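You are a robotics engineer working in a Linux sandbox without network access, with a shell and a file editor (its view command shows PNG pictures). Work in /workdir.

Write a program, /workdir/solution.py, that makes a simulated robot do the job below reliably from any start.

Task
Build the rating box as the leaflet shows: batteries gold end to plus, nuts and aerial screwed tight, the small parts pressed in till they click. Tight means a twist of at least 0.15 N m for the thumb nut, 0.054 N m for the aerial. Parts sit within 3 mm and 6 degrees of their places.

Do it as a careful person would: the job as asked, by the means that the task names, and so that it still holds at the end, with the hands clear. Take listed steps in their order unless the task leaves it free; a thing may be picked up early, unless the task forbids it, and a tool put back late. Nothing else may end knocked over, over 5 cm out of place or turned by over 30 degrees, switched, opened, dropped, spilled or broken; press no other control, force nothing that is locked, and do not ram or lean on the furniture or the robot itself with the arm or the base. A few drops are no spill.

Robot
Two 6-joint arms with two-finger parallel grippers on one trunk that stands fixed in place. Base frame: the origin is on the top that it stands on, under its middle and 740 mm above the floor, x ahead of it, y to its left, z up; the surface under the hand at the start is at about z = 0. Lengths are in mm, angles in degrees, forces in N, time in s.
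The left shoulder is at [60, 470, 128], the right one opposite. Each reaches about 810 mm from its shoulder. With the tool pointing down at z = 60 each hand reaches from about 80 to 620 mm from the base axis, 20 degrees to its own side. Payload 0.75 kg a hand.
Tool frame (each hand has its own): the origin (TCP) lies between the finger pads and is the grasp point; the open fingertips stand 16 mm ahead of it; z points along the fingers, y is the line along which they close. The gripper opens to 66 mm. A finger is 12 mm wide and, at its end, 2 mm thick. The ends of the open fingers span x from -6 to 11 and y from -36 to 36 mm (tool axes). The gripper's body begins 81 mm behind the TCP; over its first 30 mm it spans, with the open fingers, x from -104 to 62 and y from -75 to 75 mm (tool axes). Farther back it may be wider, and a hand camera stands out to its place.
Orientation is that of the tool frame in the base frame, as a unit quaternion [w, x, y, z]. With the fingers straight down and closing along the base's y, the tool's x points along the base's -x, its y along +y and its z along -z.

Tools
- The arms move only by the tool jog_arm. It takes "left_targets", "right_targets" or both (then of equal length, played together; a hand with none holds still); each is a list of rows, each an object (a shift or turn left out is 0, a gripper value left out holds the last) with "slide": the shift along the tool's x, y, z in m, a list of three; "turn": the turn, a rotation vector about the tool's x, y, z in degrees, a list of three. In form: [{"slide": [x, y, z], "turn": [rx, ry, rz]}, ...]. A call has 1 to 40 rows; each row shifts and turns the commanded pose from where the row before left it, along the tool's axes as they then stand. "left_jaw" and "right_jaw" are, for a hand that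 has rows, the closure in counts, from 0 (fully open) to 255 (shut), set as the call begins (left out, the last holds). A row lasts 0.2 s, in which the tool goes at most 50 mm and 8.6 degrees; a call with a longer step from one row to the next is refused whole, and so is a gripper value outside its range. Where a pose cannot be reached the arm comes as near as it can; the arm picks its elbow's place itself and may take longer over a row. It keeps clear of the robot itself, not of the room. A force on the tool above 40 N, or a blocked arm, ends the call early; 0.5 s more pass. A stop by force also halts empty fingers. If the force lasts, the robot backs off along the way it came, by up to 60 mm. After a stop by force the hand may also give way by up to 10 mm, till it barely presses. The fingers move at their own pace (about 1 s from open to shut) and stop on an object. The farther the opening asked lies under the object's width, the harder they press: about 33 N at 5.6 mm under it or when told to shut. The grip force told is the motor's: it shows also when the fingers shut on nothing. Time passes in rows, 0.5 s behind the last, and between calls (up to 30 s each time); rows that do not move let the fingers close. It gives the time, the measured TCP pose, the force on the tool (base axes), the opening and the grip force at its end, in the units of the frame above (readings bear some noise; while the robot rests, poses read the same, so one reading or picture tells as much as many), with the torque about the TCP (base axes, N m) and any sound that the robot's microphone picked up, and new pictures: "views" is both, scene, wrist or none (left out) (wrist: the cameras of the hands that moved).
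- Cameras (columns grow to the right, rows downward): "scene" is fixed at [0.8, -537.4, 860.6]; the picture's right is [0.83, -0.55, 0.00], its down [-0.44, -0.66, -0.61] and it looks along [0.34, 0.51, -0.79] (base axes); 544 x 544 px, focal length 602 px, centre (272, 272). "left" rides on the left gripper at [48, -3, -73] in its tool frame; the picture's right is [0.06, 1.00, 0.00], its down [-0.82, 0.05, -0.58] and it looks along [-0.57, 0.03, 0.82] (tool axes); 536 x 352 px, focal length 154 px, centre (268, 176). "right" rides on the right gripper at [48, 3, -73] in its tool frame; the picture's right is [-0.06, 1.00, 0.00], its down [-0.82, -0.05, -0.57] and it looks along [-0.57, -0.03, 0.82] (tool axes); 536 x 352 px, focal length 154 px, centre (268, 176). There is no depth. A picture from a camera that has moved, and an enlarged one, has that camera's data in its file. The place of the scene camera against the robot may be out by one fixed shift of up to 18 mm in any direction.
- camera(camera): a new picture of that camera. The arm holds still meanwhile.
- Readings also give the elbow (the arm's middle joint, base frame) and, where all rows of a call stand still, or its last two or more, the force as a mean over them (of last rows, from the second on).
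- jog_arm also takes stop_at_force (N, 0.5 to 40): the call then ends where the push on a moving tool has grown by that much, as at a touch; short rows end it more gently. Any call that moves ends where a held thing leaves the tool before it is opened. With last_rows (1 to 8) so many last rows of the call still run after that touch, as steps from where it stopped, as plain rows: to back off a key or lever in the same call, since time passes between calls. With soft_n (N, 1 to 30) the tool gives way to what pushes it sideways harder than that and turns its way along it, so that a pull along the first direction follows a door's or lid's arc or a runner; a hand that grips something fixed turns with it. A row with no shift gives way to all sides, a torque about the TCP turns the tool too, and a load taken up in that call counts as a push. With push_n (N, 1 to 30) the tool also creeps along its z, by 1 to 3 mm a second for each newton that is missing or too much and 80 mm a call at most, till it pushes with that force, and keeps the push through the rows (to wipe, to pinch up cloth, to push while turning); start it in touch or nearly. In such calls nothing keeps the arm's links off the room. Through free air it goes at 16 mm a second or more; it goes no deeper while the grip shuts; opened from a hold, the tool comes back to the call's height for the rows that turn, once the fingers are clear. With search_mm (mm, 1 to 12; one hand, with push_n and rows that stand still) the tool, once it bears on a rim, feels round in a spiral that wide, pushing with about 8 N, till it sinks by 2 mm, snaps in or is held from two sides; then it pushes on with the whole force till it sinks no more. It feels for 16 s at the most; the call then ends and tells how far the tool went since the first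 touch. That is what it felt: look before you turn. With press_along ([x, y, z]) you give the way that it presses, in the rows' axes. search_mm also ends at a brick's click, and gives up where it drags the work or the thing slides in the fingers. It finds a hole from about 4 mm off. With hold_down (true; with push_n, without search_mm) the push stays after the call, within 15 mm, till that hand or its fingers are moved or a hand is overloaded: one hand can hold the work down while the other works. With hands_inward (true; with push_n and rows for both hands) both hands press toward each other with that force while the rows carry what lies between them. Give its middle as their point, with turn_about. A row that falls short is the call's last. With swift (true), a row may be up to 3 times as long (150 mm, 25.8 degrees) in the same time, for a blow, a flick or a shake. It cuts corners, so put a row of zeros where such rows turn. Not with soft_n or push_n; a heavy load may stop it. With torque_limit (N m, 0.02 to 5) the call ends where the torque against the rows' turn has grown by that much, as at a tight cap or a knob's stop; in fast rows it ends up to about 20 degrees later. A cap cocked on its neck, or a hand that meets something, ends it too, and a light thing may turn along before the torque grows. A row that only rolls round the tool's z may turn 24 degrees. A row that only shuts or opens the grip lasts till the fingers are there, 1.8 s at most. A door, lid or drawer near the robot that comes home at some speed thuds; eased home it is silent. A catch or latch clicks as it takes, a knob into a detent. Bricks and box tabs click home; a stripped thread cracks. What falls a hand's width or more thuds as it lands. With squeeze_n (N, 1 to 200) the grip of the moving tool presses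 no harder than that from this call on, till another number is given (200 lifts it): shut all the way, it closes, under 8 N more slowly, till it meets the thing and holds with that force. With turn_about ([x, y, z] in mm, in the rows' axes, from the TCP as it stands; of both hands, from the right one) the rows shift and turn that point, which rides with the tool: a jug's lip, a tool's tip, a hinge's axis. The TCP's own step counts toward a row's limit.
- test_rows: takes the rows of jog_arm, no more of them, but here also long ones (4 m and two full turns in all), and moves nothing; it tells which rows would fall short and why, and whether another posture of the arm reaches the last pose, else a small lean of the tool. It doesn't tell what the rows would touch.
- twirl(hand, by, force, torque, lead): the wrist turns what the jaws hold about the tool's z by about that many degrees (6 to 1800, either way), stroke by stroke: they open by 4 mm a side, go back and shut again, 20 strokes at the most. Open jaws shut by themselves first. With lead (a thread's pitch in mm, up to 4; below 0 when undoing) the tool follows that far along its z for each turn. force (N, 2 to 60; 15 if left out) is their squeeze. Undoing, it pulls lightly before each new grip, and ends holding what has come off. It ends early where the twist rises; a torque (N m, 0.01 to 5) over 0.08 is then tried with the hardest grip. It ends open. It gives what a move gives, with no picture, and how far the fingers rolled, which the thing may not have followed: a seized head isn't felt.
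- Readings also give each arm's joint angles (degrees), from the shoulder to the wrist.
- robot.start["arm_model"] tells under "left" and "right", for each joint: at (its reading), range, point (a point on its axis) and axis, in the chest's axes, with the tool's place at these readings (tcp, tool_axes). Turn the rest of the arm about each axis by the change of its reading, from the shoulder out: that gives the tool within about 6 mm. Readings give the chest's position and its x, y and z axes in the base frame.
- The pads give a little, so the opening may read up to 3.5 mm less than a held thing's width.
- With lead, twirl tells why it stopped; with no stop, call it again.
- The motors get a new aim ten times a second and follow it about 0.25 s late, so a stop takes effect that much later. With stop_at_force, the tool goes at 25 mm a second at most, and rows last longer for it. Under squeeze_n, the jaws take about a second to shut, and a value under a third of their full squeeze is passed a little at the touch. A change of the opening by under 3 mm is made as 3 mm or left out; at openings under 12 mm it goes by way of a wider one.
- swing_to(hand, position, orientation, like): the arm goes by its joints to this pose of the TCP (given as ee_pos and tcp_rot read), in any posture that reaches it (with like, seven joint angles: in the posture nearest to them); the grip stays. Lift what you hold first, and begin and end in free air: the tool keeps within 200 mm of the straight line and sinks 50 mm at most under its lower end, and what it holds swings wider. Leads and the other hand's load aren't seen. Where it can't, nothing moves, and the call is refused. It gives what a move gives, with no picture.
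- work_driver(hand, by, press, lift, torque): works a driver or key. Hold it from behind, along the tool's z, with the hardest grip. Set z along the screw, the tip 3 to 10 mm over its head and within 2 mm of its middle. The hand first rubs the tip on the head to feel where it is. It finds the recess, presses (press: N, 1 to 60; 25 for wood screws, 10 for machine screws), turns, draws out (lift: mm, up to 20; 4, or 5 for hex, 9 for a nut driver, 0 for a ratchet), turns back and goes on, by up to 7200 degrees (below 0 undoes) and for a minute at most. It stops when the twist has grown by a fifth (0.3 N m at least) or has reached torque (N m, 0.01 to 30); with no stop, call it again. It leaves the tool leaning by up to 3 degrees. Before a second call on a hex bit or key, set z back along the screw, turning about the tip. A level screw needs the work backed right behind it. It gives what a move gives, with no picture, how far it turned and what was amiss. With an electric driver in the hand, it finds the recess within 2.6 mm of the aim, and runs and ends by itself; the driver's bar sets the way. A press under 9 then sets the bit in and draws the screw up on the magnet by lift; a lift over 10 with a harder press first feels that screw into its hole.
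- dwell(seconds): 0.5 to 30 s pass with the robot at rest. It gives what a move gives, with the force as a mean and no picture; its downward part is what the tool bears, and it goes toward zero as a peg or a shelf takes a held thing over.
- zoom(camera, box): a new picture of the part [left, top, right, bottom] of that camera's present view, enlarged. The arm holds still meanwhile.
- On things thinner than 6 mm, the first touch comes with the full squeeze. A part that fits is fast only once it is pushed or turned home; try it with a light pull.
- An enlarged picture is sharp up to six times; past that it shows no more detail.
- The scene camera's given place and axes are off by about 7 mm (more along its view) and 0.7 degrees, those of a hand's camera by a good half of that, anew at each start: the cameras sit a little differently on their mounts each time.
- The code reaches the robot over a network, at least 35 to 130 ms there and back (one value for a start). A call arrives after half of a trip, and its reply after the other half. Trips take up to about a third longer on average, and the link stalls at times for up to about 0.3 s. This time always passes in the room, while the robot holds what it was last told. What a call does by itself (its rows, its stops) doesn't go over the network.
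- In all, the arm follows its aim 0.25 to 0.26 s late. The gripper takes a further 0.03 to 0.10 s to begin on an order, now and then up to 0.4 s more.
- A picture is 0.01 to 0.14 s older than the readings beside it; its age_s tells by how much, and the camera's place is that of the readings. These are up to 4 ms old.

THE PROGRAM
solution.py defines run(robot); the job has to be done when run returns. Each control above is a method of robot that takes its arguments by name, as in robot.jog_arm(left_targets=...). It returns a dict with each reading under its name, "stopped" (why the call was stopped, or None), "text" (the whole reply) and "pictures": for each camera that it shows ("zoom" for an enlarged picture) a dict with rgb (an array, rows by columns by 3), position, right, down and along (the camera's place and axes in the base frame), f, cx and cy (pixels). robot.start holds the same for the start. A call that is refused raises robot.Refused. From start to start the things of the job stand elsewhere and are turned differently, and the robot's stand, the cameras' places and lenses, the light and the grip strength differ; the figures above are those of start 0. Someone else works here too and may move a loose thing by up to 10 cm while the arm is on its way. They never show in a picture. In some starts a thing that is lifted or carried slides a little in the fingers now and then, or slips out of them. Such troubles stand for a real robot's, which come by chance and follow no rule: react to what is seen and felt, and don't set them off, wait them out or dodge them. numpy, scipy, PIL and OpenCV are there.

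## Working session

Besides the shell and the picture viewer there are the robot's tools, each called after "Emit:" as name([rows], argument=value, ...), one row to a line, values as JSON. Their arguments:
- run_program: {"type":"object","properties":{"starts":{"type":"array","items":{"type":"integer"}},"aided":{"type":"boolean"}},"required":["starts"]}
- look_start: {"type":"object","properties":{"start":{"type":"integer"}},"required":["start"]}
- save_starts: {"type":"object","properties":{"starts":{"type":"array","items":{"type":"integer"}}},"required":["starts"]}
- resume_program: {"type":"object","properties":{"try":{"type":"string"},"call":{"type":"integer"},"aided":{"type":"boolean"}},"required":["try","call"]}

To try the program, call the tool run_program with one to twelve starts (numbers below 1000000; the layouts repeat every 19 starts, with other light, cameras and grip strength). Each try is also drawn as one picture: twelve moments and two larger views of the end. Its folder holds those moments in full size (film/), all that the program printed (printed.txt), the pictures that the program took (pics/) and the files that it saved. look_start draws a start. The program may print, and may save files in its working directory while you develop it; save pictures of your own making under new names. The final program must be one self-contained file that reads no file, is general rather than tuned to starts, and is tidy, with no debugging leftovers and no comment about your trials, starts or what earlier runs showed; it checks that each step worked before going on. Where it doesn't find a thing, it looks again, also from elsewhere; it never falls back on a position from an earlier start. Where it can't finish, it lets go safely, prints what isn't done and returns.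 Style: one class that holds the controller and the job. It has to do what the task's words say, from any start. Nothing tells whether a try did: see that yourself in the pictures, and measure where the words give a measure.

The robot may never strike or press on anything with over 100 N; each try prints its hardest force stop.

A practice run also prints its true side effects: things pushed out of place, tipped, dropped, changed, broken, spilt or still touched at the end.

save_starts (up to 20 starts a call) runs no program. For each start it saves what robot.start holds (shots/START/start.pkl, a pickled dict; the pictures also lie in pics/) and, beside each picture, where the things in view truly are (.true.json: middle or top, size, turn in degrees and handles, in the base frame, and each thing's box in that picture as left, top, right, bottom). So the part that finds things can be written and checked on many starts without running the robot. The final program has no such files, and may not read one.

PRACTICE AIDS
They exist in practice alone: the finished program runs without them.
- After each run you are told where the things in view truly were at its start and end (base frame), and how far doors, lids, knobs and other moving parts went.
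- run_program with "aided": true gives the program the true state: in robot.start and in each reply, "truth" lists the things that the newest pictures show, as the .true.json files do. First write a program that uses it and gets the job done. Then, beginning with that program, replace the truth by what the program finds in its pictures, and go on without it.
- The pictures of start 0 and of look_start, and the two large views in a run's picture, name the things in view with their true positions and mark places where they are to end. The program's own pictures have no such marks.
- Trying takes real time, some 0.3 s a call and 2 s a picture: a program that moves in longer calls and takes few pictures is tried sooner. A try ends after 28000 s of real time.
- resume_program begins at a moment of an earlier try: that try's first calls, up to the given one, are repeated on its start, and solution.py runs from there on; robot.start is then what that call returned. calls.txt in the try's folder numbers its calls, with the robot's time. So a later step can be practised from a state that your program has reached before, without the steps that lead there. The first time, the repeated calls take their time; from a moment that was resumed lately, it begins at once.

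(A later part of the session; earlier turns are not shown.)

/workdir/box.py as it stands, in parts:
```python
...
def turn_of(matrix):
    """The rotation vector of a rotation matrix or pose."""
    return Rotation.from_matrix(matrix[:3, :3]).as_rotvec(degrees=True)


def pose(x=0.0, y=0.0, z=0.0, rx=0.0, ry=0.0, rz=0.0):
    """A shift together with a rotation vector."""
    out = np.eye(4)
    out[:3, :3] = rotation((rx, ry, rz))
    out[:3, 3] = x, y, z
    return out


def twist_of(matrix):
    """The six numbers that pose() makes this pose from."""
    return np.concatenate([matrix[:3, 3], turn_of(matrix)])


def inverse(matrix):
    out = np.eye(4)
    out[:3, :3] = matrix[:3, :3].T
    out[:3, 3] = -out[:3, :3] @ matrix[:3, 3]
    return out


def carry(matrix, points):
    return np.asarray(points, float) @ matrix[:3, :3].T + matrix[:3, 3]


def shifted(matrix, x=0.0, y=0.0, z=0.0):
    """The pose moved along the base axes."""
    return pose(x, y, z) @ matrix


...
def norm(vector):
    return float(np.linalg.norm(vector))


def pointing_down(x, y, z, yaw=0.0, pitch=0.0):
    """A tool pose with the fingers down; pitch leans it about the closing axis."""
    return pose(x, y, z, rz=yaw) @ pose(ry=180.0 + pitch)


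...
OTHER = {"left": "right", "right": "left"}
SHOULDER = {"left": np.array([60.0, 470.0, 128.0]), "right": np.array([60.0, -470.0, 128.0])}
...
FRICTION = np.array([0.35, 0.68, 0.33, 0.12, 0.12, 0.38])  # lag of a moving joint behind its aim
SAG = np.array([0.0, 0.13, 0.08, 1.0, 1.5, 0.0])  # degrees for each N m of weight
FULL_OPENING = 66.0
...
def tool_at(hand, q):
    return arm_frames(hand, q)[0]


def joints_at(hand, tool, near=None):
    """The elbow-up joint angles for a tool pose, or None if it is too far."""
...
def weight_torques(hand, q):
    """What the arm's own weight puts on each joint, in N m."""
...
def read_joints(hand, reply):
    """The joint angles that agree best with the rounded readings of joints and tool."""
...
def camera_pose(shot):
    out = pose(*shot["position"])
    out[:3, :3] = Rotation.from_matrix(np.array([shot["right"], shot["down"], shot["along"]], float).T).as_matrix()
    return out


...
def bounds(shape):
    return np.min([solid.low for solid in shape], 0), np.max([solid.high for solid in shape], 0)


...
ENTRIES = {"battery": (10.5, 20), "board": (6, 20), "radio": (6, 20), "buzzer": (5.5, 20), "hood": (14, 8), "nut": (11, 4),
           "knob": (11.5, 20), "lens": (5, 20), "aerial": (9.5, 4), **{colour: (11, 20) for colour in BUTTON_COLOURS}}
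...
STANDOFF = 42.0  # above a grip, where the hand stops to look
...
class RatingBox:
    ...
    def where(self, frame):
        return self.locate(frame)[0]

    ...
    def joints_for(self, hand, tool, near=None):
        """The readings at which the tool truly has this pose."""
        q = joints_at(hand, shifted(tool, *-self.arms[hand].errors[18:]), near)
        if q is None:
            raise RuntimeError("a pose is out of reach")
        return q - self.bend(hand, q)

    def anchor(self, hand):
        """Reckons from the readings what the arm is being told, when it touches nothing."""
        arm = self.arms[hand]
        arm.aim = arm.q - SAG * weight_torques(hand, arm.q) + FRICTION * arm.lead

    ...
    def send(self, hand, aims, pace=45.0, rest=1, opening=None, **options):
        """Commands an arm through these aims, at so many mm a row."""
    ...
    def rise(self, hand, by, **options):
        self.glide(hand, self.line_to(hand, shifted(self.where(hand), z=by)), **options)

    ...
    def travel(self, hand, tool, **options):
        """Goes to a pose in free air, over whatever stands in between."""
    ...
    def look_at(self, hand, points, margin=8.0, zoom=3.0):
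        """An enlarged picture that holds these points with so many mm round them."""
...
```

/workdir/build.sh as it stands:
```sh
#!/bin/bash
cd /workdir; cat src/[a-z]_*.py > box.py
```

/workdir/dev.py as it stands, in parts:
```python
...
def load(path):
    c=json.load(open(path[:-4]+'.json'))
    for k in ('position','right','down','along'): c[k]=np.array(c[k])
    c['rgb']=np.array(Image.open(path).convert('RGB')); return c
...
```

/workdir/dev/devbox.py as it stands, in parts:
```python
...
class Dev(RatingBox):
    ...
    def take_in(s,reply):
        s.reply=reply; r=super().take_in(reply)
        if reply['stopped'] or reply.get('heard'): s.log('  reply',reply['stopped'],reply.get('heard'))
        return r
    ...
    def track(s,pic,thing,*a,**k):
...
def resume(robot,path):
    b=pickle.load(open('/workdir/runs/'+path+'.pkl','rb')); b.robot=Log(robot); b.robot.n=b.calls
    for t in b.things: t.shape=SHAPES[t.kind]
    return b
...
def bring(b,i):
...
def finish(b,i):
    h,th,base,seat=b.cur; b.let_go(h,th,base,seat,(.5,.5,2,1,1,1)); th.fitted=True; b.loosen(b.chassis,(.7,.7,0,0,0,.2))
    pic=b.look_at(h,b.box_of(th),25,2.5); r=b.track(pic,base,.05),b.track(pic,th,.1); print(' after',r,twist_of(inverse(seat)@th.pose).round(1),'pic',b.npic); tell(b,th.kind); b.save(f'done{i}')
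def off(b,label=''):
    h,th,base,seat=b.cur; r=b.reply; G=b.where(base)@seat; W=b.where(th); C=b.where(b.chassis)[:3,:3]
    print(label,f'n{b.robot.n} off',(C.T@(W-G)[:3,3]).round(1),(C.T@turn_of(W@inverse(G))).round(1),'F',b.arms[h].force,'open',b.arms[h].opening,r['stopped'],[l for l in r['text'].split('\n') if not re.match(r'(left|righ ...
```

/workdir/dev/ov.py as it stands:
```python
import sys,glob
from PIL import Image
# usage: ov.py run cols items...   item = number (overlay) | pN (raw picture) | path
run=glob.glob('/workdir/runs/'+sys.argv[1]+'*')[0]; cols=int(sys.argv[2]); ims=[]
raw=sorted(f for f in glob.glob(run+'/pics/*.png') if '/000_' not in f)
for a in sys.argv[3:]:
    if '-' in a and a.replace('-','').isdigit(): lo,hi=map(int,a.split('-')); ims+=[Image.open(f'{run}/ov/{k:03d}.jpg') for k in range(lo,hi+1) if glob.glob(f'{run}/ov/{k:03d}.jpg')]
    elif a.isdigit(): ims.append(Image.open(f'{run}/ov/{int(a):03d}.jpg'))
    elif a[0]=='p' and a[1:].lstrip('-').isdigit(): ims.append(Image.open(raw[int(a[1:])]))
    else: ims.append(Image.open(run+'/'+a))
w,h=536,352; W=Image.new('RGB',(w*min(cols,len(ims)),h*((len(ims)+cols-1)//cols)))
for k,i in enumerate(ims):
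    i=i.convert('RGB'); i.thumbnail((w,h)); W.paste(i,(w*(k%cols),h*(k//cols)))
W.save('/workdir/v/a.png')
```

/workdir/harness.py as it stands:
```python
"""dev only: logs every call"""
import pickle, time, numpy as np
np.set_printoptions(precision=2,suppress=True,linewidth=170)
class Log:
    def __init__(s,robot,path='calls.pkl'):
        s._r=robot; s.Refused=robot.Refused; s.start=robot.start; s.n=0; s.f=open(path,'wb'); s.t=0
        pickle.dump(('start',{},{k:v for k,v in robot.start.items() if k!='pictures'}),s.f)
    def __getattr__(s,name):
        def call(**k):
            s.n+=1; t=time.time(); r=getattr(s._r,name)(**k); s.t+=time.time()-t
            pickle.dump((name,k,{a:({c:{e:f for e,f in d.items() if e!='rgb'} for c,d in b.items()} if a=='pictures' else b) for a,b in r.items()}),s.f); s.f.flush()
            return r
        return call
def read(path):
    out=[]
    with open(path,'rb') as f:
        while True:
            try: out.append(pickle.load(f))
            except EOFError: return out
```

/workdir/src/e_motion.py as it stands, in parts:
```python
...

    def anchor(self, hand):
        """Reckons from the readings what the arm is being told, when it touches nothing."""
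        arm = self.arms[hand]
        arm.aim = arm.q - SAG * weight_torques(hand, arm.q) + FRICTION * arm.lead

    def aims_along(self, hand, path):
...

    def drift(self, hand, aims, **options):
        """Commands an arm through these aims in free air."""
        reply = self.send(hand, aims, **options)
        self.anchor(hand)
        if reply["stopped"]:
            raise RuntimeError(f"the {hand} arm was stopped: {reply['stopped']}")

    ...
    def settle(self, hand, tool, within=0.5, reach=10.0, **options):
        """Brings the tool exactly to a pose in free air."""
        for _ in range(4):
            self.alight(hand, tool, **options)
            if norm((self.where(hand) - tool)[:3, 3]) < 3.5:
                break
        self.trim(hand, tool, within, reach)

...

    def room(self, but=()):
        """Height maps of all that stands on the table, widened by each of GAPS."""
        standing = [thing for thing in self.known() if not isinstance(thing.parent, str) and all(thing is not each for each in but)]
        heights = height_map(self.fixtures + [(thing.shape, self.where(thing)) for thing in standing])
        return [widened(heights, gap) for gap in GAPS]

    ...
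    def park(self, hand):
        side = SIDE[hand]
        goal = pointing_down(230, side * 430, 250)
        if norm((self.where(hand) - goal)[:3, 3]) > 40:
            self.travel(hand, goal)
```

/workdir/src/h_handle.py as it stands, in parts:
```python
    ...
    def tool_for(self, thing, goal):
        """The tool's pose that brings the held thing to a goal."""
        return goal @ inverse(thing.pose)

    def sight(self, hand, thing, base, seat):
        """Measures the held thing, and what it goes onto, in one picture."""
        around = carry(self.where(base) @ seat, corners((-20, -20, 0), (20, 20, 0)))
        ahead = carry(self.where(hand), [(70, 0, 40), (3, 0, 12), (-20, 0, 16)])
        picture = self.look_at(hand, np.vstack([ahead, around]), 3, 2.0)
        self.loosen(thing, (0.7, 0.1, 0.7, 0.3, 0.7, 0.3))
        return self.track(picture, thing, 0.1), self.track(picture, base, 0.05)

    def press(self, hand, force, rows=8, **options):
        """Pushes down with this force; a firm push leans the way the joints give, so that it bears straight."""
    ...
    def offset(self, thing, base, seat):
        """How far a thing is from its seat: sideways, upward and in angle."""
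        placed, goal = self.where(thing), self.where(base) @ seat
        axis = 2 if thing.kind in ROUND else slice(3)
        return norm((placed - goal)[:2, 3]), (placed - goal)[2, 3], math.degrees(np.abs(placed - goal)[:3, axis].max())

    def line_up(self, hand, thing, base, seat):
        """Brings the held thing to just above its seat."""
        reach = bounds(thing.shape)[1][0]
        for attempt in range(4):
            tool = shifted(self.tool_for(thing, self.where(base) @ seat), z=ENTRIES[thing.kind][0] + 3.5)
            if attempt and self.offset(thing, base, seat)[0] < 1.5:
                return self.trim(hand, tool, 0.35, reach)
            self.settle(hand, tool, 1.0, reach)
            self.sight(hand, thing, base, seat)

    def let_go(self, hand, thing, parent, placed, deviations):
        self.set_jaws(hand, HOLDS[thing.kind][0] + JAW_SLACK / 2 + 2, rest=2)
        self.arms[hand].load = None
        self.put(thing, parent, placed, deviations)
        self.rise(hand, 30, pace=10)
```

```bash
cd /workdir; cat runs/027*/log.txt
```

```text
112  pic35 radio True score 0.89 share 0.85 moved [ 1.   2.4 -0.3  0.1  0.2 -0.7]
114  settle 2 [-1.2  0.6 -0.3] [-0.2  0.1  0.3]
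115  pic36 radio True score 0.91 share 0.90 moved [ 0.2  0.5 -0.3  0.2  0.1  0.4]
116  settle 1 [ 0.2 -0.1  0.7] [ 0.1 -0.  -0.3]
122  pic37 radio True score 0.74 share 0.84 moved [0.2 0.7 0.1 0.7 0.3 0.3]
122  pic37 board True score 0.89 share 0.97 moved [ 0.5 -1.8  0.5 -0.6  0.   0.2]
124  settle 2 [ 0.7  0.5 -0.1] [0.1 0.3 0.3]
125  pic38 radio True score 0.73 share 0.85 moved [ 0.1  0.2  0.3  0.3  0.2 -0.1]
125  pic38 board True score 0.90 share 0.91 moved [-0.2 -0.3  0.1 -0.1  0.1  0. ]
135 SAVED hover3
142  pic39 board True score 0.85 share 0.97 moved [-1.4  1.6 -0.1  0.   0.1  0. ]
142  pic39 radio False score 0.58 share 0.75 moved [-0.  0.  0.  0. -0.  0.]
143 SAVED done3
145  pic40 buzzer True score 0.94 share 0.95 moved [-4.2  3.1  0.7  0.3  0.1  6. ]
147  settle 2 [ 0.1 -0.3 -1.6] [ 0.1 -0.7 -0.5]
148  pic41 buzzer True score 0.96 share 0.91 moved [-0.6 -0.2  0.5  0.  -0.2 -1. ]
150  settle 2 [0.3 0.3 1.1] [-0.1  0.3  0.1]
155  pic42 buzzer True score 0.74 share 0.94 moved [-0.5  0.6 -0.7  2.5  2.   0.1]
155  pic42 board True score 0.86 share 0.96 moved [-0.6 -1.   0.5 -0.2  0.1  0.1]
157  settle 2 [-0.7  0.2 -0.7] [ 0.2 -0.2 -0.4]
158  pic43 buzzer True score 0.68 share 0.90 moved [-0.1  0.1  0.   0.5  0.4  0. ]
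158  pic43 board True score 0.86 share 0.96 moved [-0.5 -0.1 -0.   0.   0.   0. ]
159 SAVED hover4
162   reply None snap
166  pic44 board True score 0.83 share 0.89 moved [ 0.3  0.   0.1  0.1 -0.1  0.1]
166  pic44 buzzer True score 0.76 share 0.93 moved [-0.   0.2 -0.3  2.4  1.8  0. ]
167 SAVED done4
```

```bash
cd /workdir; cat > /tmp/s.py <<'E'
import sys; sys.path[:0]=['/workdir/dev']
from devbox import *
from harness import read
import glob
C=read(glob.glob('runs/'+sys.argv[1]+'*/calls.pkl')[0])
n=int(sys.argv[2]); prev=None
for name,a,r in C[1:]:
    n+=1
    if name=='jog_arm':
        h='left' if 'left_targets' in a else 'right'; q=read_joints(h,r); rows=a[h+'_targets']
        if int(sys.argv[3])<=n<=int(sys.argv[4]):
            T=np.eye(4)
            for w in rows:
                if w: T=T@pose(*(1000*np.array(w['slide'])),*w['turn'])
            cmd=joints_at(h,tool_at(h,prev)@T,prev)-prev
            print(n,len(rows),'cmd',cmd.round(2),'got',(q-prev).round(2),r[h+'_ee_pos'],r[h+'_wrist_force'])
        prev=q
E
python /tmp/s.py 027 110 123 136
```

```text
123 17 cmd [-0.59  0.89  4.    0.66 -6.19  0.24] got [-0.43  1.76  3.39  0.67 -5.93 -0.2 ] [299.3, 75.5, 52.8] [-0.6, 0.0, -1.2]
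124 5 cmd [ 0.   -0.    0.    0.33 -0.    0.  ] got [-0.03 -0.01 -0.    0.12 -0.    0.04] [299.2, 75.4, 52.9] [-0.3, 1.6, -0.3]
126 5 cmd [ 0.    0.   -0.    0.29  0.31  0.  ] got [ 0.    0.02 -0.01  0.71  0.33  0.07] [296.7, 75.2, 52.7] [0.0, 0.3, -1.4]
127 5 cmd [ 0.    0.    0.   -0.3  -0.34 -0.  ] got [-0.02 -0.05  0.04 -0.63 -0.53  0.04] [299.3, 74.9, 52.9] [1.5, -1.6, -0.8]
128 5 cmd [ 0.   -0.    0.    0.37  0.12  0.  ] got [ 0.01  0.01 -0.05  0.31  0.49 -0.06] [297.7, 75.6, 53.0] [-0.6, 1.6, -1.3]
129 5 cmd [ 0.    0.    0.    0.   -0.29  0.  ] got [-0.01 -0.01 -0.03  0.02 -0.38  0.03] [298.5, 74.3, 53.2] [0.0, 0.1, 1.3]
130 5 cmd [ 0.   -0.    0.    0.    0.14  0.  ] got [ 0.   -0.01  0.02 -0.01 -0.1   0.  ] [298.6, 74.1, 53.2] [0.4, -0.1, 0.2]
131 5 cmd [0.   0.   0.   0.   0.21 0.  ] got [-0.03 -0.03  0.03  0.26  0.43 -0.03] [297.3, 75.3, 53.3] [-0.4, -0.2, 0.2]
132 5 cmd [ 0.    0.    0.   -0.13 -0.26 -0.  ] got [ 0.02  0.04 -0.03 -0.41 -0.25  0.01] [298.8, 75.0, 53.1] [0.3, -0.8, 0.3]
133 5 cmd [ 0.    0.   -0.    0.23 -0.    0.  ] got [-0.02 -0.02  0.03  0.14 -0.07 -0.03] [298.6, 74.8, 53.1] [-0.2, 0.1, 0.1]
134 5 cmd [ 0.    0.    0.    0.14 -0.    0.  ] got [ 0.01  0.   -0.    0.01 -0.    0.01] [298.5, 74.7, 53.1] [0.3, 0.8, -0.8]
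135 5 cmd [ 0.   0.   0.   0.1 -0.   0. ] got [ 0.01 -0.04  0.    0.62 -0.01 -0.09] [296.8, 73.6, 53.3] [-0.3, -1.0, -0.7]
136 9 cmd [-0.    1.67  0.02 -0.   -0.51 -0.01] got [ 0.    0.68 -0.01 -0.18 -0.61 -0.03] [297.9, 72.8, 47.9] [-0.9, 1.7, 5.2]
```

```bash
cd /workdir; cat > solution.py <<'E'
import sys; sys.path[:0]=['/workdir/dev']
from devbox import *
def alight(b,hand,tool,relax):
    arm=b.arms[hand]
    goal, above = (b.joints_for(hand, shifted(tool, z=lift), arm.q) for lift in (0, 10))
    lead = np.clip((goal - above) / 0.25, -1, 1)
    top, end = (q - SAG * weight_torques(hand, q) for q in (above, goal))
    shake = [top - FRICTION * (lead - swing * (1 - np.abs(lead))) for swing in (2.2, 2.2, -1.6, -1.6, 1.05, 1.05)]
    arm.lead=lead
    b.send(hand, shake + [end + FRICTION * lead], pace=8)
    return lead
def run(robot):
    b=resume(robot,'021_start2/hover3'); h='left'; arm=b.arms[h]; b.rise(h,70)
    for place in (b.where(h),pointing_down(300,250,90,80),pointing_down(200,300,90,0,-15),pointing_down(330,-10,130,-90,-20)):
        b.travel(h,place); alight(b,h,place,0); b.anchor(h)
        r=(place[:3,3]-SHOULDER[h])*(1,1,0); r/=norm(r); B=np.array([r,np.cross((0,0,1),r),(0,0,1)])
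        E=[];D=[]
        for k in range(8):
            lead=alight(b,h,place,0); W=b.where(h); E.append(B@(W-place)[:3,3])
            way=-tool_at(h,arm.aim)[2,:3]
            b.take_in(b.robot.jog_arm(left_targets=[{}],push_n=2,press_along=way.tolist())); d=B@(b.where(h)-W)[:3,3]; D.append(d)
            arm.aim=joints_at(h,shifted(tool_at(h,arm.aim),z=d[2]),arm.aim)
        E=np.array(E);D=np.array(D); print(arm.q.round(0),lead.round(1)); print(' E',E.T.round(1).tolist()); print(' D',D.T.round(1).tolist())
E
```

```text
(no output)
```

Emit:
resume_program(try="021_start2", call=133)

```text
start 2: the program ran to its end; ended at 423 s after 73 calls; force stops 0; side effects: rating radio is still touched; rating radio does not stay where it was left; picture: runs/028_start2/film.png
truly, at the start (base frame, mm): rating box chassis middle [296.0, 46.0, 33.0], turned 90.0 degrees; circuit board middle [232.0, 347.0, 22.0], turned -108.0 degrees; rating box hood middle [393.0, 8.0, 28.0], turned 89.0 degrees; battery middle [373.0, 258.0, 15.0], turned -94.0 degrees; battery middle [423.0, 255.0, 15.0], turned -94.0 degrees; radio module middle [356.0, 328.0, 8.0], turned 180.0 degrees; buzzer middle [468.0, 161.0, 8.0], turned 106.0 degrees; thumb nut middle [134.0, -181.0, 9.0], turned -107.0 degrees; thumb nut middle [282.0, -194.0, 9.0], turned -138.0 degrees; red push button middle [337.0, -233.0, 12.0], turned 146.0 degrees; orange push button middle [92.0, -297.0, 12.0], turned 159.0 degrees; yellow push button middle [410.0, -228.0, 12.0], turned 18.0 degrees; green push button middle [196.0, 2.0, 12.0], turned -51.0 degrees; blue push button middle [503.0, -268.0, 12.0], turned 147.0 degrees; volume knob middle [312.0, -350.0, 9.0], turned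 124.0 degrees; lamp lens middle [226.0, -312.0, 10.0], turned 95.0 degrees
truly, at the end (base frame, mm): rating box chassis middle [296.0, 46.0, 33.0], turned 90.0 degrees; circuit board middle [297.0, 105.0, 24.0], turned 90.0 degrees; rating box hood middle [393.0, 8.0, 28.0], turned 89.0 degrees; battery middle [295.0, -62.0, 21.0], turned 90.0 degrees; battery middle [296.0, 2.0, 21.0], turned 89.0 degrees; radio module middle [335.0, -12.0, 112.0], turned 91.0 degrees; thumb nut middle [134.0, -181.0, 9.0], turned -107.0 degrees; thumb nut middle [282.0, -194.0, 9.0], turned -138.0 degrees; red push button middle [337.0, -233.0, 12.0], turned 146.0 degrees; orange push button middle [92.0, -297.0, 12.0], turned 159.0 degrees; yellow push button middle [410.0, -228.0, 12.0], turned 18.0 degrees; green push button middle [196.0, 2.0, 12.0], turned -51.0 degrees; blue push button middle [503.0, -268.0, 12.0], turned 147.0 degrees; volume knob middle [312.0, -350.0, 9.0], turned 124.0 degrees; lamp lens middle [226.0, -312.0, 10.0], turned 95.0 degrees; aerial middle [217.0, -252.0, 42.0], turned -155.0 degrees
[ 59.  21.  81.  -1.  78. -35.] [ 0.   1.   1.   0.  -1.  -0.2]
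 E [[-1.3, -0.6, -2.1, -1.0, -0.1, -0.4, -0.2, -0.2], [1.3, 0.3, 1.6, 1.1, 0.8, 1.4, 0.5, 0.3], [0.4, -0.4, -0.5, 1.6, 2.0, 1.7, 1.6, 1.5]]
 D [[-0.0, -0.6, -0.1, -0.0, -0.6, -0.0, 0.0, 0.1], [-0.1, 0.3, 0.1, 0.0, -0.1, -0.0, 0.0, 0.0], [-0.2, -1.1, -2.2, -1.0, -1.5, -0.5, -0.5, -0.4]]
[ 43.   1. 117.  -2.  63. 124.] [ 0.  1.  1.  0. -1.  0.]
 E [[-0.3, -0.2, 0.2, -0.1, -1.6, -1.6, -1.9, -2.7], [0.3, 0.6, -0.3, -0.2, -0.7, -0.2, 0.9, 1.0], [1.5, 2.4, 2.8, 3.0, 3.1, 3.0, 2.2, 2.9]]
 D [[-0.3, -0.2, -0.2, 0.1, -0.0, 0.0, -0.2, -0.2], [0.1, 0.1, 0.3, 0.0, -0.2, 0.1, -0.0, 0.1], [-0.9, -0.9, -1.0, -0.8, -0.9, -1.0, -0.9, -1.1]]
[ 65. -23. 142. -19.  56.  74.] [ 0.  1.  1. -1. -1.  1.]
 E [[0.1, -0.2, 0.6, -0.7, -0.4, -1.2, -1.1, -1.6], [-0.9, -1.0, -1.2, -1.8, -1.6, -1.6, -1.0, -1.3], [1.0, 0.8, 1.0, 1.0, 1.2, 1.2, 1.5, 1.2]]
 D [[0.1, 0.6, -0.1, -0.2, -0.4, -0.1, -0.6, -0.2], [0.0, -0.1, -0.0, 0.7, 0.5, 0.1, 0.3, -0.1], [-1.0, -1.0, -1.0, -0.8, -0.9, -1.2, -0.9, -0.9]]
[ 57.  30.  69.  10.  65. -37.] [ 0.   1.   1.   0.6 -1.  -1. ]
 E [[-0.4, -1.4, -1.5, -1.7, -1.1, -2.7, -2.9, -2.7], [0.9, 0.8, 1.7, 1.5, 0.6, -0.6, 0.1, 0.0], [-1.4, -1.8, -2.9, -2.7, -3.3, -4.7, -5.0, -3.8]]
 D [[0.4, -0.1, -0.0, 0.1, 0.1, 0.0, 0.0, 0.0], [0.0, 0.0, 0.0, 0.1, -0.0, -0.1, 0.0, 0.0], [-0.6, -0.1, -0.3, -0.4, -1.1, -1.0, -0.2, -0.4]]
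```

```bash
cd /workdir; python - <<'E'
p='/workdir/src/e_motion.py'; s=open(p).read()
a=s.index('    def alight('); b=s.index('    def room(')
s=s[:a]+'''    def settle(self, hand, tool, within=0.9, reach=10.0, **options):
        """Comes down onto a pose from above, again and again till it is there. A turn counts as it does at this reach."""
        arm = self.arms[hand]
        for attempt in range(14):
            goal, above = (self.joints_for(hand, shifted(tool, z=lift), arm.q) for lift in (0, 10))
            arm.lead = np.clip((goal - above) / 0.25, -1, 1)
            top, end = (q - SAG * weight_torques(hand, q) for q in (above, goal))
            shake = [top - FRICTION * (arm.lead - swing * (1 - np.abs(arm.lead))) for swing in (2.2, 2.2, -1.6, -1.6, 1.05, 1.05)]
            self.drift(hand, shake + [end + FRICTION * arm.lead], trust=0.7 if attempt else 1.0, pace=8, **options)
            now = self.where(hand)
            miss = np.append((now - tool)[:3, 3] * (1, 1, 0.3), math.radians(turn_of(now @ inverse(tool))[2]) * reach)
            if norm(miss) < within * (1 + attempt / 12):
                return

'''+s[b:]
s=s.replace('''    def anchor(self, hand):
        """Reckons from the readings what the arm is being told, when it touches nothing."""
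        arm = self.arms[hand]
        arm.aim = arm.q - SAG * weight_torques(hand, arm.q) + FRICTION * arm.lead
''','''    def anchor(self, hand, trust=1.0):
        """Reckons from the readings what the arm is being told, when it touches nothing."""
        arm = self.arms[hand]
        arm.aim = arm.aim + trust * (arm.q - SAG * weight_torques(hand, arm.q) + FRICTION * arm.lead - arm.aim)
''')
s=s.replace('def drift(self, hand, aims, **options):','def drift(self, hand, aims, trust=1.0, **options):').replace('''        reply = self.send(hand, aims, **options)
        self.anchor(hand)
''','''        reply = self.send(hand, aims, **options)
        self.anchor(hand, trust)
''')
open(p,'w').write(s)
p='/workdir/src/h_handle.py'; s=open(p).read()
a=s.index('    def line_up('); b=s.index('    def let_go(')
s=s[:a]+'''    def hover(self, hand, thing, base, seat, within, aside=(0, 0)):
        """Brings the held thing to just above its seat."""
        tool = shifted(self.tool_for(thing, self.where(base) @ seat), *aside, ENTRIES[thing.kind][0] + 3.5)
        self.settle(hand, tool, within, bounds(thing.shape)[1][0])

    def line_up(self, hand, thing, base, seat):
        self.hover(hand, thing, base, seat, 2.5)
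        self.sight(hand, thing, base, seat)
        self.hover(hand, thing, base, seat, 0.7)

    def rehearse(self, move, base):
        """Measures a base from the pose in which the hand will hide it. Gives the readings, and the base in the tool's frame."""
        hand = move.hand
        tool = shifted(move.goal @ move.grip, z=ENTRIES["hood"][0] + 3.5)
        on_base = inverse(self.where(base)) @ tool
        self.park(OTHER[hand])
        self.travel(hand, shifted(tool, z=STANDOFF), opening=FULL_OPENING)
        for within in (None, 3, 2):
            if within:
                self.settle(hand, self.where(base) @ on_base, within)
            if not self.track(self.look_at(hand, carry(self.where(hand), [(60, 0, 50), (-150, 0, 50)]), 36, 2), base, 0.1):
                raise RuntimeError(f"the {base.kind} is not where it was")
        view = self.arms[hand].q, inverse(self.where(hand)) @ self.where(base)
        self.rise(hand, STANDOFF)
        return view

    def recall(self, hand, base, view):
        """Puts a base's estimate where a rehearsal saw it."""
        arm = self.arms[hand]
        now, arm.q = arm.q, view[0]
        base.pose = self.where(hand) @ view[1]
        arm.q = now

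'''+s[b:]
open(p,'w').write(s)
E
./build.sh; cat > solution.py <<'E'
import sys; sys.path[:0]=['/workdir/dev']
from devbox import *
def run(robot):
    b=resume(robot,'021_start2/done2')
    for i in (3,4):
        h,th,base,seat=bring(b,i); off(b,'hover')
        for k in range(4):
            b.press(h,4); off(b,'touch')
            if b.offset(th,base,seat)[1]<ENTRIES[th.kind][0]-2.5: break
            b.sight(h,th,base,seat); off(b,'seen'); b.rise(h,8); b.hover(h,th,base,seat,.7); off(b,'hover')
        else: return
        for f in (12,20,28):
            r=b.press(h,f); off(b,f'press{f}')
            if r.get('heard'): break
        finish(b,i)
E
```

```text
(no output)
```

Emit:
resume_program(try="021_start2", call=110, aided=true)

```text
start 2: the program ran to its end; ended at 296 s after 39 calls; force stops 0; side effects: rating radio is still touched; picture: runs/029_start2/film.png
truly, at the start (base frame, mm): rating box chassis middle [296.0, 46.0, 33.0], turned 90.0 degrees; circuit board middle [232.0, 347.0, 22.0], turned -108.0 degrees; rating box hood middle [393.0, 8.0, 28.0], turned 89.0 degrees; battery middle [373.0, 258.0, 15.0], turned -94.0 degrees; battery middle [423.0, 255.0, 15.0], turned -94.0 degrees; radio module middle [356.0, 328.0, 8.0], turned 180.0 degrees; buzzer middle [468.0, 161.0, 8.0], turned 106.0 degrees; thumb nut middle [134.0, -181.0, 9.0], turned -107.0 degrees; thumb nut middle [282.0, -194.0, 9.0], turned -138.0 degrees; red push button middle [337.0, -233.0, 12.0], turned 146.0 degrees; orange push button middle [92.0, -297.0, 12.0], turned 159.0 degrees; yellow push button middle [410.0, -228.0, 12.0], turned 18.0 degrees; green push button middle [196.0, 2.0, 12.0], turned -51.0 degrees; blue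 push button middle [503.0, -268.0, 12.0], turned 147.0 degrees; volume knob middle [312.0, -350.0, 9.0], turned 124.0 degrees; lamp lens middle [226.0, -312.0, 10.0], turned 95.0 degrees
truly, at the end (base frame, mm): rating box chassis middle [296.0, 46.0, 33.0], turned 90.0 degrees; circuit board middle [297.0, 106.0, 24.0], turned 90.0 degrees; rating box hood middle [393.0, 8.0, 28.0], turned 89.0 degrees; battery middle [295.0, -62.0, 21.0], turned 90.0 degrees; battery middle [295.0, 2.0, 21.0], turned 89.0 degrees; radio module middle [297.0, 81.0, 39.0], turned 90.0 degrees; thumb nut middle [134.0, -181.0, 9.0], turned -107.0 degrees; thumb nut middle [282.0, -194.0, 9.0], turned -138.0 degrees; red push button middle [337.0, -233.0, 12.0], turned 146.0 degrees; orange push button middle [92.0, -297.0, 12.0], turned 159.0 degrees; yellow push button middle [410.0, -228.0, 12.0], turned 18.0 degrees; green push button middle [196.0, 2.0, 12.0], turned -51.0 degrees; blue push button middle [503.0, -268.0, 12.0], turned 147.0 degrees; volume knob middle [312.0, -350.0, 9.0], turned 124.0 degrees; lamp lens middle [226.0, -312.0, 10.0], turned 95.0 degrees; aerial middle [217.0, -252.0, 42.0], turned -155.0 degrees
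3 radio left final True pick True opening 20.8 pic 36
(True, True) in hand [-0.1  0.2 -0.2 -0.3  0.9  0.1] pic 38
hover n127 off [0.2 0.5 8.8] [ 0.3 -0.3  0.1] F [0.  0.8 0. ] open 20.8 None []
touch n128 off [-0.1  0.5  4.5] [ 0.3 -0.1  0.1] F [-0.9  0.3  2.1] open 20.8 None []
seen n129 off [-1.4 -0.   4.8] [ 0.1 -0.4 -0. ] F [-0.9  0.3  2.1] open 20.8 None []
hover n132 off [-0.2 -0.4  9.1] [-0.1 -0.   0.1] F [ 0.  -1.2  0.9] open 20.8 None []
touch n133 off [ 0.2 -0.1  5.1] [-0.1 -0.1  0.1] F [ 0.2 -0.8  2. ] open 20.8 None []
seen n134 off [-1.6 -0.9  5.1] [-0.5 -0.1  0.1] F [ 0.2 -0.8  2. ] open 20.8 None []
hover n137 off [ 0.  -0.7  8.8] [ 0.  -0.2  0.1] F [-0.5 -0.8  0.4] open 20.8 None []
touch n138 off [ 0.1 -0.6  5.2] [-0.  -0.2  0.1] F [0.6 0.2 3. ] open 20.8 None []
seen n139 off [-1.4 -0.7  5.3] [-0.2 -0.2  0.1] F [0.6 0.2 3. ] open 20.8 None []
hover n142 off [0.1 0.2 9.3] [ 0.1  0.  -0.2] F [-0.4 -0.9 -0.1] open 20.8 None []
touch n143 off [-0.1  0.   4.9] [ 0.   0.1 -0.2] F [-1.5 -0.2  3.4] open 20.8 None []
seen n144 off [-1.3 -0.1  5. ] [-0.2 -0.1 -0.2] F [-1.5 -0.2  3.4] open 20.8 None []
hover n149 off [ 0.3 -0.   7.9] [ 0.2 -0.1  0. ] F [ 0.  -0.4  0.5] open 20.8 None []
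```

```bash
cd /workdir; cat runs/029*/log.txt;  python dev/ov.py 029 3 37-42; python /tmp/s.py 029 110 123 149
```

```text
112  pic35 radio True score 0.89 share 0.85 moved [ 1.   2.4 -0.3  0.1  0.2 -0.7]
114  settle 2 [-1.1  1.3  1.4] [-0.   0.1  0.2]
115  pic36 radio True score 0.95 share 0.90 moved [ 0.2  0.4 -0.3  0.1  0.1  0.4]
119  settle 4 [ 0.7 -0.1  1. ] [ 0.1 -0.  -0.3]
124  pic37 radio True score 0.71 share 0.81 moved [ 0.3  0.6  0.2  0.6 -0.3  0.1]
124  pic37 board True score 0.87 share 0.98 moved [ 0.7 -1.7  0.5 -0.6 -0.1  0.1]
125  settle 1 [ 2.1 -0.   0.6] [-0.3 -0.2  0.6]
126  pic38 radio True score 0.76 share 0.78 moved [ 0.   0.2  0.2  0.3 -0.  -0.2]
126  pic38 board True score 0.90 share 0.90 moved [-0.2 -0.2  0.1 -0.1  0.1  0. ]
127  settle 1 [-0.4  0.1 -0.7] [0.3 0.3 0.1]
127 SAVED hover3
129  pic39 radio True score 0.77 share 0.76 moved [ 0.   0.1  0.1  0.2  0.1 -0.1]
129  pic39 board True score 0.90 share 0.91 moved [ 0.1  0.1  0.   0.  -0.  -0. ]
132  settle 2 [ 0.4 -0.2 -0.4] [ 0.  -0.1  0.1]
134  pic40 radio True score 0.76 share 0.82 moved [ 0.1  0.   0.1 -0.  -0.2 -0. ]
134  pic40 board True score 0.90 share 0.91 moved [-0.4  0.8 -0.   0.1  0.1 -0. ]
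137  settle 2 [ 0.7 -0.  -0.7] [0.2 0.  0.1]
139  pic41 radio True score 0.77 share 0.81 moved [ 0.   0.   0.1  0.  -0.  -0. ]
139  pic41 board True score 0.89 share 0.91 moved [ 0.1  0.2  0.1 -0.  -0.  -0. ]
142  settle 2 [-0.1  0.1 -0.2] [-0.   0.1 -0.2]
144  pic42 radio True score 0.78 share 0.79 moved [ 0.   0.   0.   0.1 -0.  -0. ]
144  pic42 board True score 0.90 share 0.89 moved [ 0.1  0.   0.  -0.  -0.  -0. ]
149  settle 4 [ 0.1  0.3 -1.6] [0.1 0.1 0. ]
123 14 cmd [ 33.92  20.75 -34.     0.19  13.42 -57.61] got [ 33.81  20.17 -34.33  -1.05  13.99 -56.84] [297.5, 76.2, 85.3] [-1.2, 3.1, -0.2]
125 14 cmd [-0.86  1.74  4.25  1.12 -6.37  0.15] got [-0.73  1.72  3.48  0.98 -6.55  0.15] [300.7, 75.4, 54.3] [0.4, -0.6, 1.3]
127 16 cmd [ 0.13 -0.1   0.31  0.32 -0.15 -0.4 ] got [ 0.11  0.13  0.07  0.45  0.24 -0.4 ] [298.0, 75.4, 52.8] [0.0, 0.8, 0.0]
128 8 cmd [ 0.  0. -0.  0.  0.  0.] got [ 0.01  0.28  0.43  0.04 -0.86  0.01] [297.9, 75.1, 48.5] [-0.9, 0.3, 2.1]
130 2 cmd [ 0.14 -1.79 -1.64 -0.31  1.55  0.24] got [-0.02 -0.56 -1.01 -0.39  1.63 -0.03] [299.5, 75.3, 57.9] [1.4, -0.5, -0.3]
131 14 cmd [-0.    1.26  1.76  0.26 -1.75  0.06] got [ 0.19 -0.16  1.16  0.38 -1.83  0.27] [297.2, 73.7, 53.6] [-0.6, 0.1, 0.0]
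132 16 cmd [-0.19  0.06 -0.09 -0.13  0.36 -0.2 ] got [-0.19  0.14 -0.14 -0.19  0.3  -0.11] [298.8, 75.2, 53.1] [0.0, -1.2, 0.9]
133 8 cmd [ 0. -0.  0.  0.  0.  0.] got [ 0.03  0.3   0.35 -0.07 -0.55  0.03] [298.5, 75.5, 49.1] [0.2, -0.8, 2.0]
135 2 cmd [ 0.16 -1.78 -1.58 -0.28  1.55  0.3 ] got [-0.02 -0.65 -0.89 -0.37  1.77 -0.  ] [299.6, 76.5, 58.6] [-0.1, -0.8, -0.4]
136 14 cmd [-0.07  1.66  1.28  0.64 -1.2  -0.2 ] got [ 0.18  0.14  0.49  0.75 -1.03 -0.01] [296.6, 73.9, 55.1] [0.0, -0.3, -0.1]
137 15 cmd [-0.24  0.17  0.1  -0.12  0.1  -0.2 ] got [-0.27  0.39 -0.12 -0.22  0.26 -0.07] [298.7, 76.1, 52.6] [-0.5, -0.8, 0.4]
138 8 cmd [ 0.  0. -0.  0.  0.  0.] got [ 0.01  0.25  0.34  0.   -0.61  0.01] [298.6, 76.1, 49.0] [0.6, 0.2, 3.0]
140 2 cmd [ 0.17 -1.78 -1.63 -0.24  1.57  0.23] got [ 0.04 -0.54 -1.01 -0.1   1.74 -0.05] [298.8, 75.9, 58.1] [0.0, -0.6, -2.3]
141 14 cmd [-0.04  1.39  1.64  0.21 -1.6  -0.12] got [ 0.12 -0.18  0.98  0.08 -1.49  0.24] [297.7, 75.3, 54.9] [0.1, -0.1, 0.2]
142 15 cmd [-0.16  0.22 -0.03  0.14  0.16 -0.35] got [-0.19  0.23 -0.01  0.23  0.16 -0.61] [298.0, 76.4, 53.1] [-0.4, -0.9, -0.1]
143 8 cmd [ 0.  0. -0.  0.  0.  0.] got [ 0.01  0.3   0.41 -0.02 -0.84  0.02] [298.0, 76.2, 48.7] [-1.5, -0.2, 3.4]
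145 2 cmd [ 0.17 -1.77 -1.66 -0.29  1.63  0.32] got [-0.01 -0.67 -0.68 -0.43  1.59 -0.02] [298.9, 77.7, 57.3] [0.4, 0.4, -0.6]
146 14 cmd [-0.01  1.68  0.98  0.42 -1.09  0.17] got [ 0.18  0.43  0.04  0.61 -0.87  0.78] [297.1, 74.0, 53.7] [-0.5, -1.9, 1.0]
147 16 cmd [-0.19 -0.1   0.26 -0.2   0.05 -0.6 ] got [-0.2   0.09 -0.14 -0.3   0.3  -0.9 ] [299.1, 75.6, 53.7] [-0.6, -0.5, 1.0]
148 16 cmd [ 0.01 -0.13  0.28  0.07 -0.18  0.21] got [-0.09 -0.42  0.48  0.12 -0.14  0.14] [298.5, 77.2, 54.7] [0.6, -1.2, 0.9]
149 16 cmd [ 0.07  0.16 -0.06 -0.01 -0.08  0.11] got [ 0.04  0.44 -0.1   0.04 -0.13  0.12] [298.3, 76.6, 51.6] [0.0, -0.4, 0.5]
```

View /workdir/v/a.png

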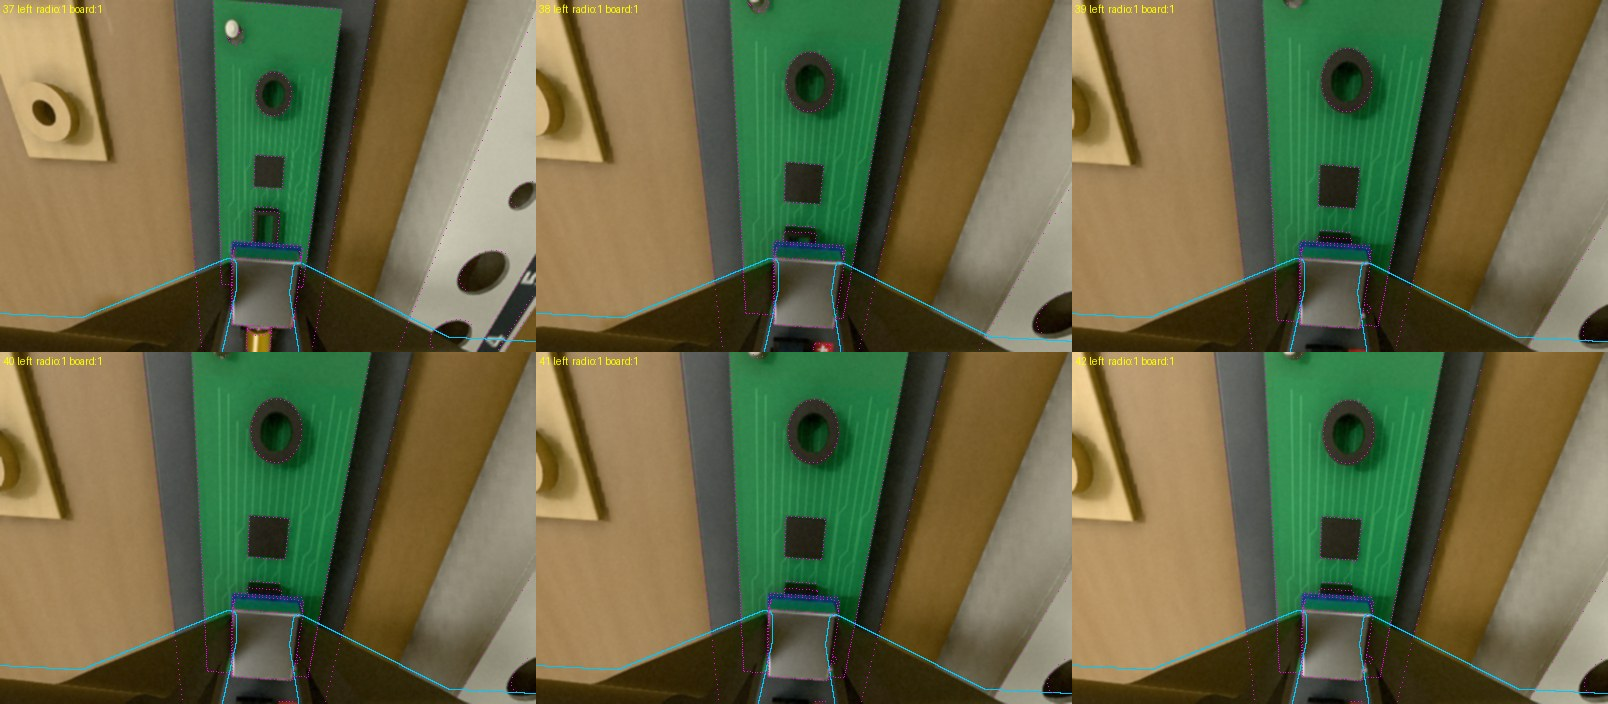

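```bash
cd /workdir; cat > /tmp/c.py <<'E'
import sys,glob; sys.path[:0]=['/workdir/dev']
from devbox import *
from harness import read
b=pickle.load(open('runs/016_start2/surveyed.pkl','rb'))
for run in ('016_start2','029_start2'):
  C=read(f'runs/{run}/calls.pkl'); last=None
  for name,a,r in C[1:]:
    if name=='jog_arm': last=r
    if name=='zoom':
        h=a['camera']; p=r['pictures']['zoom']
        T=camera_pose(p)@inverse(b.arms[h].given_mount); q=read_joints(h,last); R=tool_at(h,q)
        print(h,twist_of(inverse(R)@T).round(2),(R[:3,3]-last[h+'_ee_pos']).round(2),(joints_at(h,T,q)-q).round(2))
print(p)
print(C[0][2]['left_tcp_rot'],last['left_tcp_rot'])
E
python /tmp/c.py
```

```text
left [ 0.19 -0.24  0.06 -0.04  0.02  0.04] [0.01 0.03 0.04] [ 0.15  0.01  0.01 -0.03  0.02  0.1 ]
left [-0.11  0.08  0.   -0.03 -0.03 -0.02] [0.   0.02 0.05] [-0.    0.   -0.   -0.04 -0.01  0.02]
right [-0.05  0.1   0.07 -0.01  0.   -0.03] [-0.07  0.07 -0.01] [ 0.01  0.01  0.01  0.01 -0.02 -0.01]
right [ 0.09  0.16  0.23  0.    0.1  -0.04] [0.   0.   0.07] [ 0.02  0.05  0.02  0.04  0.02 -0.01]
left [ 0.1   0.02  0.05 -0.03 -0.01  0.05] [-0.04 -0.   -0.01] [ 0.02  0.    0.01 -0.02  0.01 -0.03]
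left [-0.2  -0.14 -0.44 -0.02 -0.02  0.  ] [ 0.04 -0.03  0.03] [ 0.02  0.04 -0.15 -0.02  0.12 -0.02]
left [-0.11  0.02 -0.3  -0.08  0.05  0.01] [0.03 0.02 0.04] [ 0.05  0.05 -0.11 -0.06  0.15  0.04]
left [ 0.18 -0.18  0.03 -0.01  0.04 -0.05] [ 0.01 -0.01 -0.02] [ 0.06  0.01 -0.    0.01  0.03  0.11]
left [-0.23 -0.15 -0.17  0.08  0.01 -0.03] [ 0.07 -0.01  0.01] [-0.07  0.02 -0.04  0.05 -0.03 -0.02]
left [ 0.08 -0.33 -0.04  0.01  0.01  0.06] [ 0.03 -0.04  0.02] [ 0.02  0.05 -0.07  0.02  0.01 -0.03]
right [ 0.01  0.1  -0.08  0.03 -0.   -0.02] [ 0.01 -0.03  0.02] [ 0.01  0.04 -0.07 -0.01  0.05 -0.01]
right [-0.34 -0.02  0.67 -0.01 -0.02 -0.04] [0.01 0.   0.01] [-0.08  0.02  0.07 -0.   -0.13 -0.07]
right [-0.25  0.02  0.19 -0.03  0.06 -0.05] [ 0.02 -0.01  0.03] [-0.11  0.06 -0.04  0.1  -0.02 -0.17]
right [-0.    0.1  -0.17 -0.03  0.03 -0.05] [0.01 0.   0.05] [-0.01  0.02 -0.05  0.04  0.03 -0.05]
right [ 0.12  0.41  0.22  0.02  0.03 -0.01] [0.02 0.09 0.03] [ 0.08  0.06 -0.    0.03 -0.03  0.06]
right [-0.15  0.18  0.01 -0.04 -0.03 -0.02] [-0.   -0.04 -0.01] [-0.01  0.01 -0.01 -0.02 -0.04 -0.03]
left [-0.19 -0.21 -0.08 -0.01 -0.04 -0.01] [ 0.06  0.   -0.01] [ 0.03  0.01 -0.04 -0.03 -0.01  0.05]
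left [ 0.07 -0.09 -0.2  -0.03 -0.01  0.03] [ 0.   -0.    0.01] [ 0.04 -0.03 -0.01 -0.04  0.04  0.03]
left [-1.31  0.25  0.12 -0.25  0.05 -0.03] [-0.01  0.03  0.01] [ 0.16  0.18 -0.26 -0.25 -0.    0.26]
left [-1.34  0.43  0.1  -0.25  0.05 -0.02] [ 0.02 -0.02  0.01] [ 0.15  0.2  -0.3  -0.26  0.03  0.27]
left [-1.22  0.58 -0.21 -0.29  0.06  0.03] [ 0.03 -0.01  0.04] [ 0.14  0.15 -0.3  -0.31  0.04  0.24]
left [-1.03  0.18  0.17 -0.23  0.11 -0.03] [ 0.02  0.01 -0.03] [ 0.16  0.16 -0.23 -0.29  0.04  0.31]
left [-1.34  0.15 -0.07 -0.22  0.06  0.04] [ 0.03  0.01 -0.02] [ 0.17  0.16 -0.29 -0.24  0.06  0.22]
left [-1.25  0.22 -0.14 -0.23  0.11 -0.01] [0.01 0.01 0.  ] [ 0.17  0.18 -0.32 -0.28  0.12  0.3 ]
{'position': array([294.3, 123.6, 121.8]), 'right': array([1.  , 0.02, 0.03]), 'down': array([ 0.  , -0.82,  0.58]), 'along': array([ 0.04, -0.58, -0.81]), 'f': 306.9, 'cx': 262.0, 'cy': 316.0, 'age_s': 0.027}
[-0.007, 0.723, 0.69, 0.016] [0.009, 0.719, 0.695, 0.008]
```

```bash
cd /workdir; cat > /tmp/c.py <<'E'
import sys,glob; sys.path[:0]=['/workdir/dev']
from devbox import *
from harness import read
b=pickle.load(open('runs/016_start2/surveyed.pkl','rb'))
for run in ('021_start2','024_start2','023_start2'):
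  C=read(f'runs/{run}/calls.pkl'); last=None
  for name,a,r in C[1:]:
    if name=='jog_arm': last=r
    if name=='zoom':
        h=a['camera']; p=r['pictures']['zoom']
        T=camera_pose(p)@inverse(b.arms[h].given_mount); q=read_joints(h,last); R=tool_at(h,q)
        print(h,twist_of(inverse(R)@T).round(2),last[h+'_opening'],last[h+'_grip_force'],p['f'],last['time_s'])
print(p['right'].tolist(),p['position'].tolist())
E
python /tmp/c.py
```

```text
left [ 0.36  0.82 -0.05  0.05  0.22 -0.08] 66.0 0.0 350.8 46.4
left [ 0.55  1.1   0.07  0.04  0.23 -0.02] 66.0 0.1 457.8 59.5
left [-1.18  0.27  0.06 -0.31  0.06  0.05] 12.8 32.7 306.9 79.5
left [-1.15  0.16 -0.17 -0.25  0.07 -0.01] 12.8 33.1 306.9 87.0
left [-1.25 -0.11  0.21 -0.26  0.08  0.06] 12.8 33.2 306.9 91.2
left [-1.3   0.17 -0.1  -0.32  0.06  0.04] 21.8 0.1 298.0 99.1
left [0.04 1.   0.03 0.07 0.21 0.05] 65.6 0.1 380.4 105.2
left [ 0.23  0.97  0.29  0.04  0.21 -0.02] 65.6 0.0 461.7 115.3
left [-1.13  0.14 -0.29 -0.35  0.07 -0.02] 12.8 32.9 306.9 129.2
left [-1.26  0.01 -0.06 -0.28  0.1  -0.02] 12.8 32.7 306.9 136.2
left [-1.05  0.07 -0.04 -0.26  0.07 -0.04] 21.8 0.1 314.0 145.4
left [ 0.38  0.82 -0.01  0.11  0.17 -0.02] 65.6 0.1 232.4 151.2
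left [ 0.48  1.02  0.06  0.08  0.21 -0.04] 65.6 0.2 266.1 154.0
left [-1.61  0.13 -0.23 -0.31  0.    0.1 ] 40.8 33.6 306.9 167.3
left [-1.37  0.31  0.01 -0.27  0.04  0.01] 40.8 32.6 306.9 174.9
left [-1.19  0.29 -0.29 -0.25  0.1   0.02] 40.8 32.8 306.9 190.2
left [-1.34  0.23 -0.16 -0.25  0.06  0.02] 40.8 33.1 306.9 198.2
left [-1.36  0.07 -0.26 -0.27  0.1   0.02] 50.8 0.1 210.9 205.9
left [-0.11 -0.24 -0.27  0.02 -0.01 -0.03] 65.8 0.1 459.5 210.5
left [ 0.07 -0.09 -0.13 -0.03  0.04 -0.01] 65.8 0.0 461.7 223.2
left [-1.17  0.2  -0.08 -0.23  0.04 -0.02] 20.9 32.7 306.9 238.7
left [-1.03  0.11 -0.06 -0.27  0.07  0.01] 20.9 32.8 306.9 253.8
left [-1.25  0.51 -0.03 -0.29  0.12  0.05] 20.8 33.3 306.9 261.4
left [-1.25  0.32 -0.   -0.27  0.08 -0.01] 29.8 0.2 380.4 269.3
left [-0.14 -0.25  0.02 -0.02  0.02 -0.01] 65.8 0.0 459.5 273.7
left [-0.04 -0.16 -0.07  0.01  0.02  0.03] 65.8 0.0 457.8 281.1
left [-1.13 -0.19  0.27 -0.18  0.07  0.04] 16.3 32.3 306.9 299.7
left [-1.07  0.06 -0.09 -0.21  0.01 -0.04] 16.3 32.7 306.9 306.3
left [-0.79 -0.11 -0.14 -0.22  0.    0.04] 25.3 0.0 360.1 314.0
left [-0.26 -0.18 -0.05 -0.05 -0.05  0.05] 65.8 0.0 459.5 210.5
left [-0.05  0.19  0.12 -0.05  0.01  0.04] 65.8 0.0 457.8 223.0
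left [-1.13  0.04 -0.18 -0.22  0.05  0.  ] 20.8 33.2 306.9 244.1
left [-1.17  0.38 -0.01 -0.23  0.08  0.02] 20.8 32.8 306.9 251.7
left [-1.22  0.12 -0.02 -0.26  0.07  0.03] 20.8 32.9 306.9 263.2
left [-1.05  0.27 -0.11 -0.24  0.05  0.04] 20.8 33.7 306.9 278.2
left [-1.43  0.13 -0.02 -0.27  0.07  0.06] 29.8 0.2 379.1 285.9
left [-0.12 -0.21  0.25  0.   -0.01  0.02] 65.8 0.0 459.5 290.5
left [-0.08 -0.26 -0.04 -0.02 -0.    0.06] 65.8 0.1 457.8 294.1
left [-0.95 -0.26 -0.38 -0.17  0.01 -0.  ] 16.5 32.6 306.9 316.2
left [-0.8  -0.32 -0.06 -0.19 -0.01 -0.01] 16.5 32.9 306.9 319.8
left [-0.83 -0.02 -0.15 -0.2  -0.03  0.02] 16.5 32.5 306.9 333.4
left [-0.94 -0.12 -0.36 -0.23 -0.02 -0.02] 25.5 0.2 367.2 341.2
right [ 0.15 -0.    0.5   0.07  0.23 -0.08] 66.0 0.0 153.5 349.6
right [ 0.4   0.15  0.35  0.03  0.31 -0.06] 66.0 0.1 153.5 357.1
right [ 0.37 -0.21  0.47  0.04  0.28  0.  ] 55.4 32.8 306.9 369.1
right [ 0.45 -0.08  0.35  0.04  0.26 -0.06] 55.4 33.0 306.9 384.0
right [ 0.69  0.77  0.74  0.02  0.13 -0.14] 66.0 0.1 613.9 276.8
right [ 0.8   0.61  1.04 -0.02  0.15 -0.07] 66.0 0.0 613.9 278.5
right [ 0.43 -0.02  0.8  -0.09  0.05 -0.17] 66.0 0.1 613.9 281.8
right [ 0.84  0.6   0.75  0.07  0.21 -0.15] 50.0 0.1 306.9 290.5
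[0.8352, -0.0565, 0.5471] [254.7, -60.9, 276.9]
```

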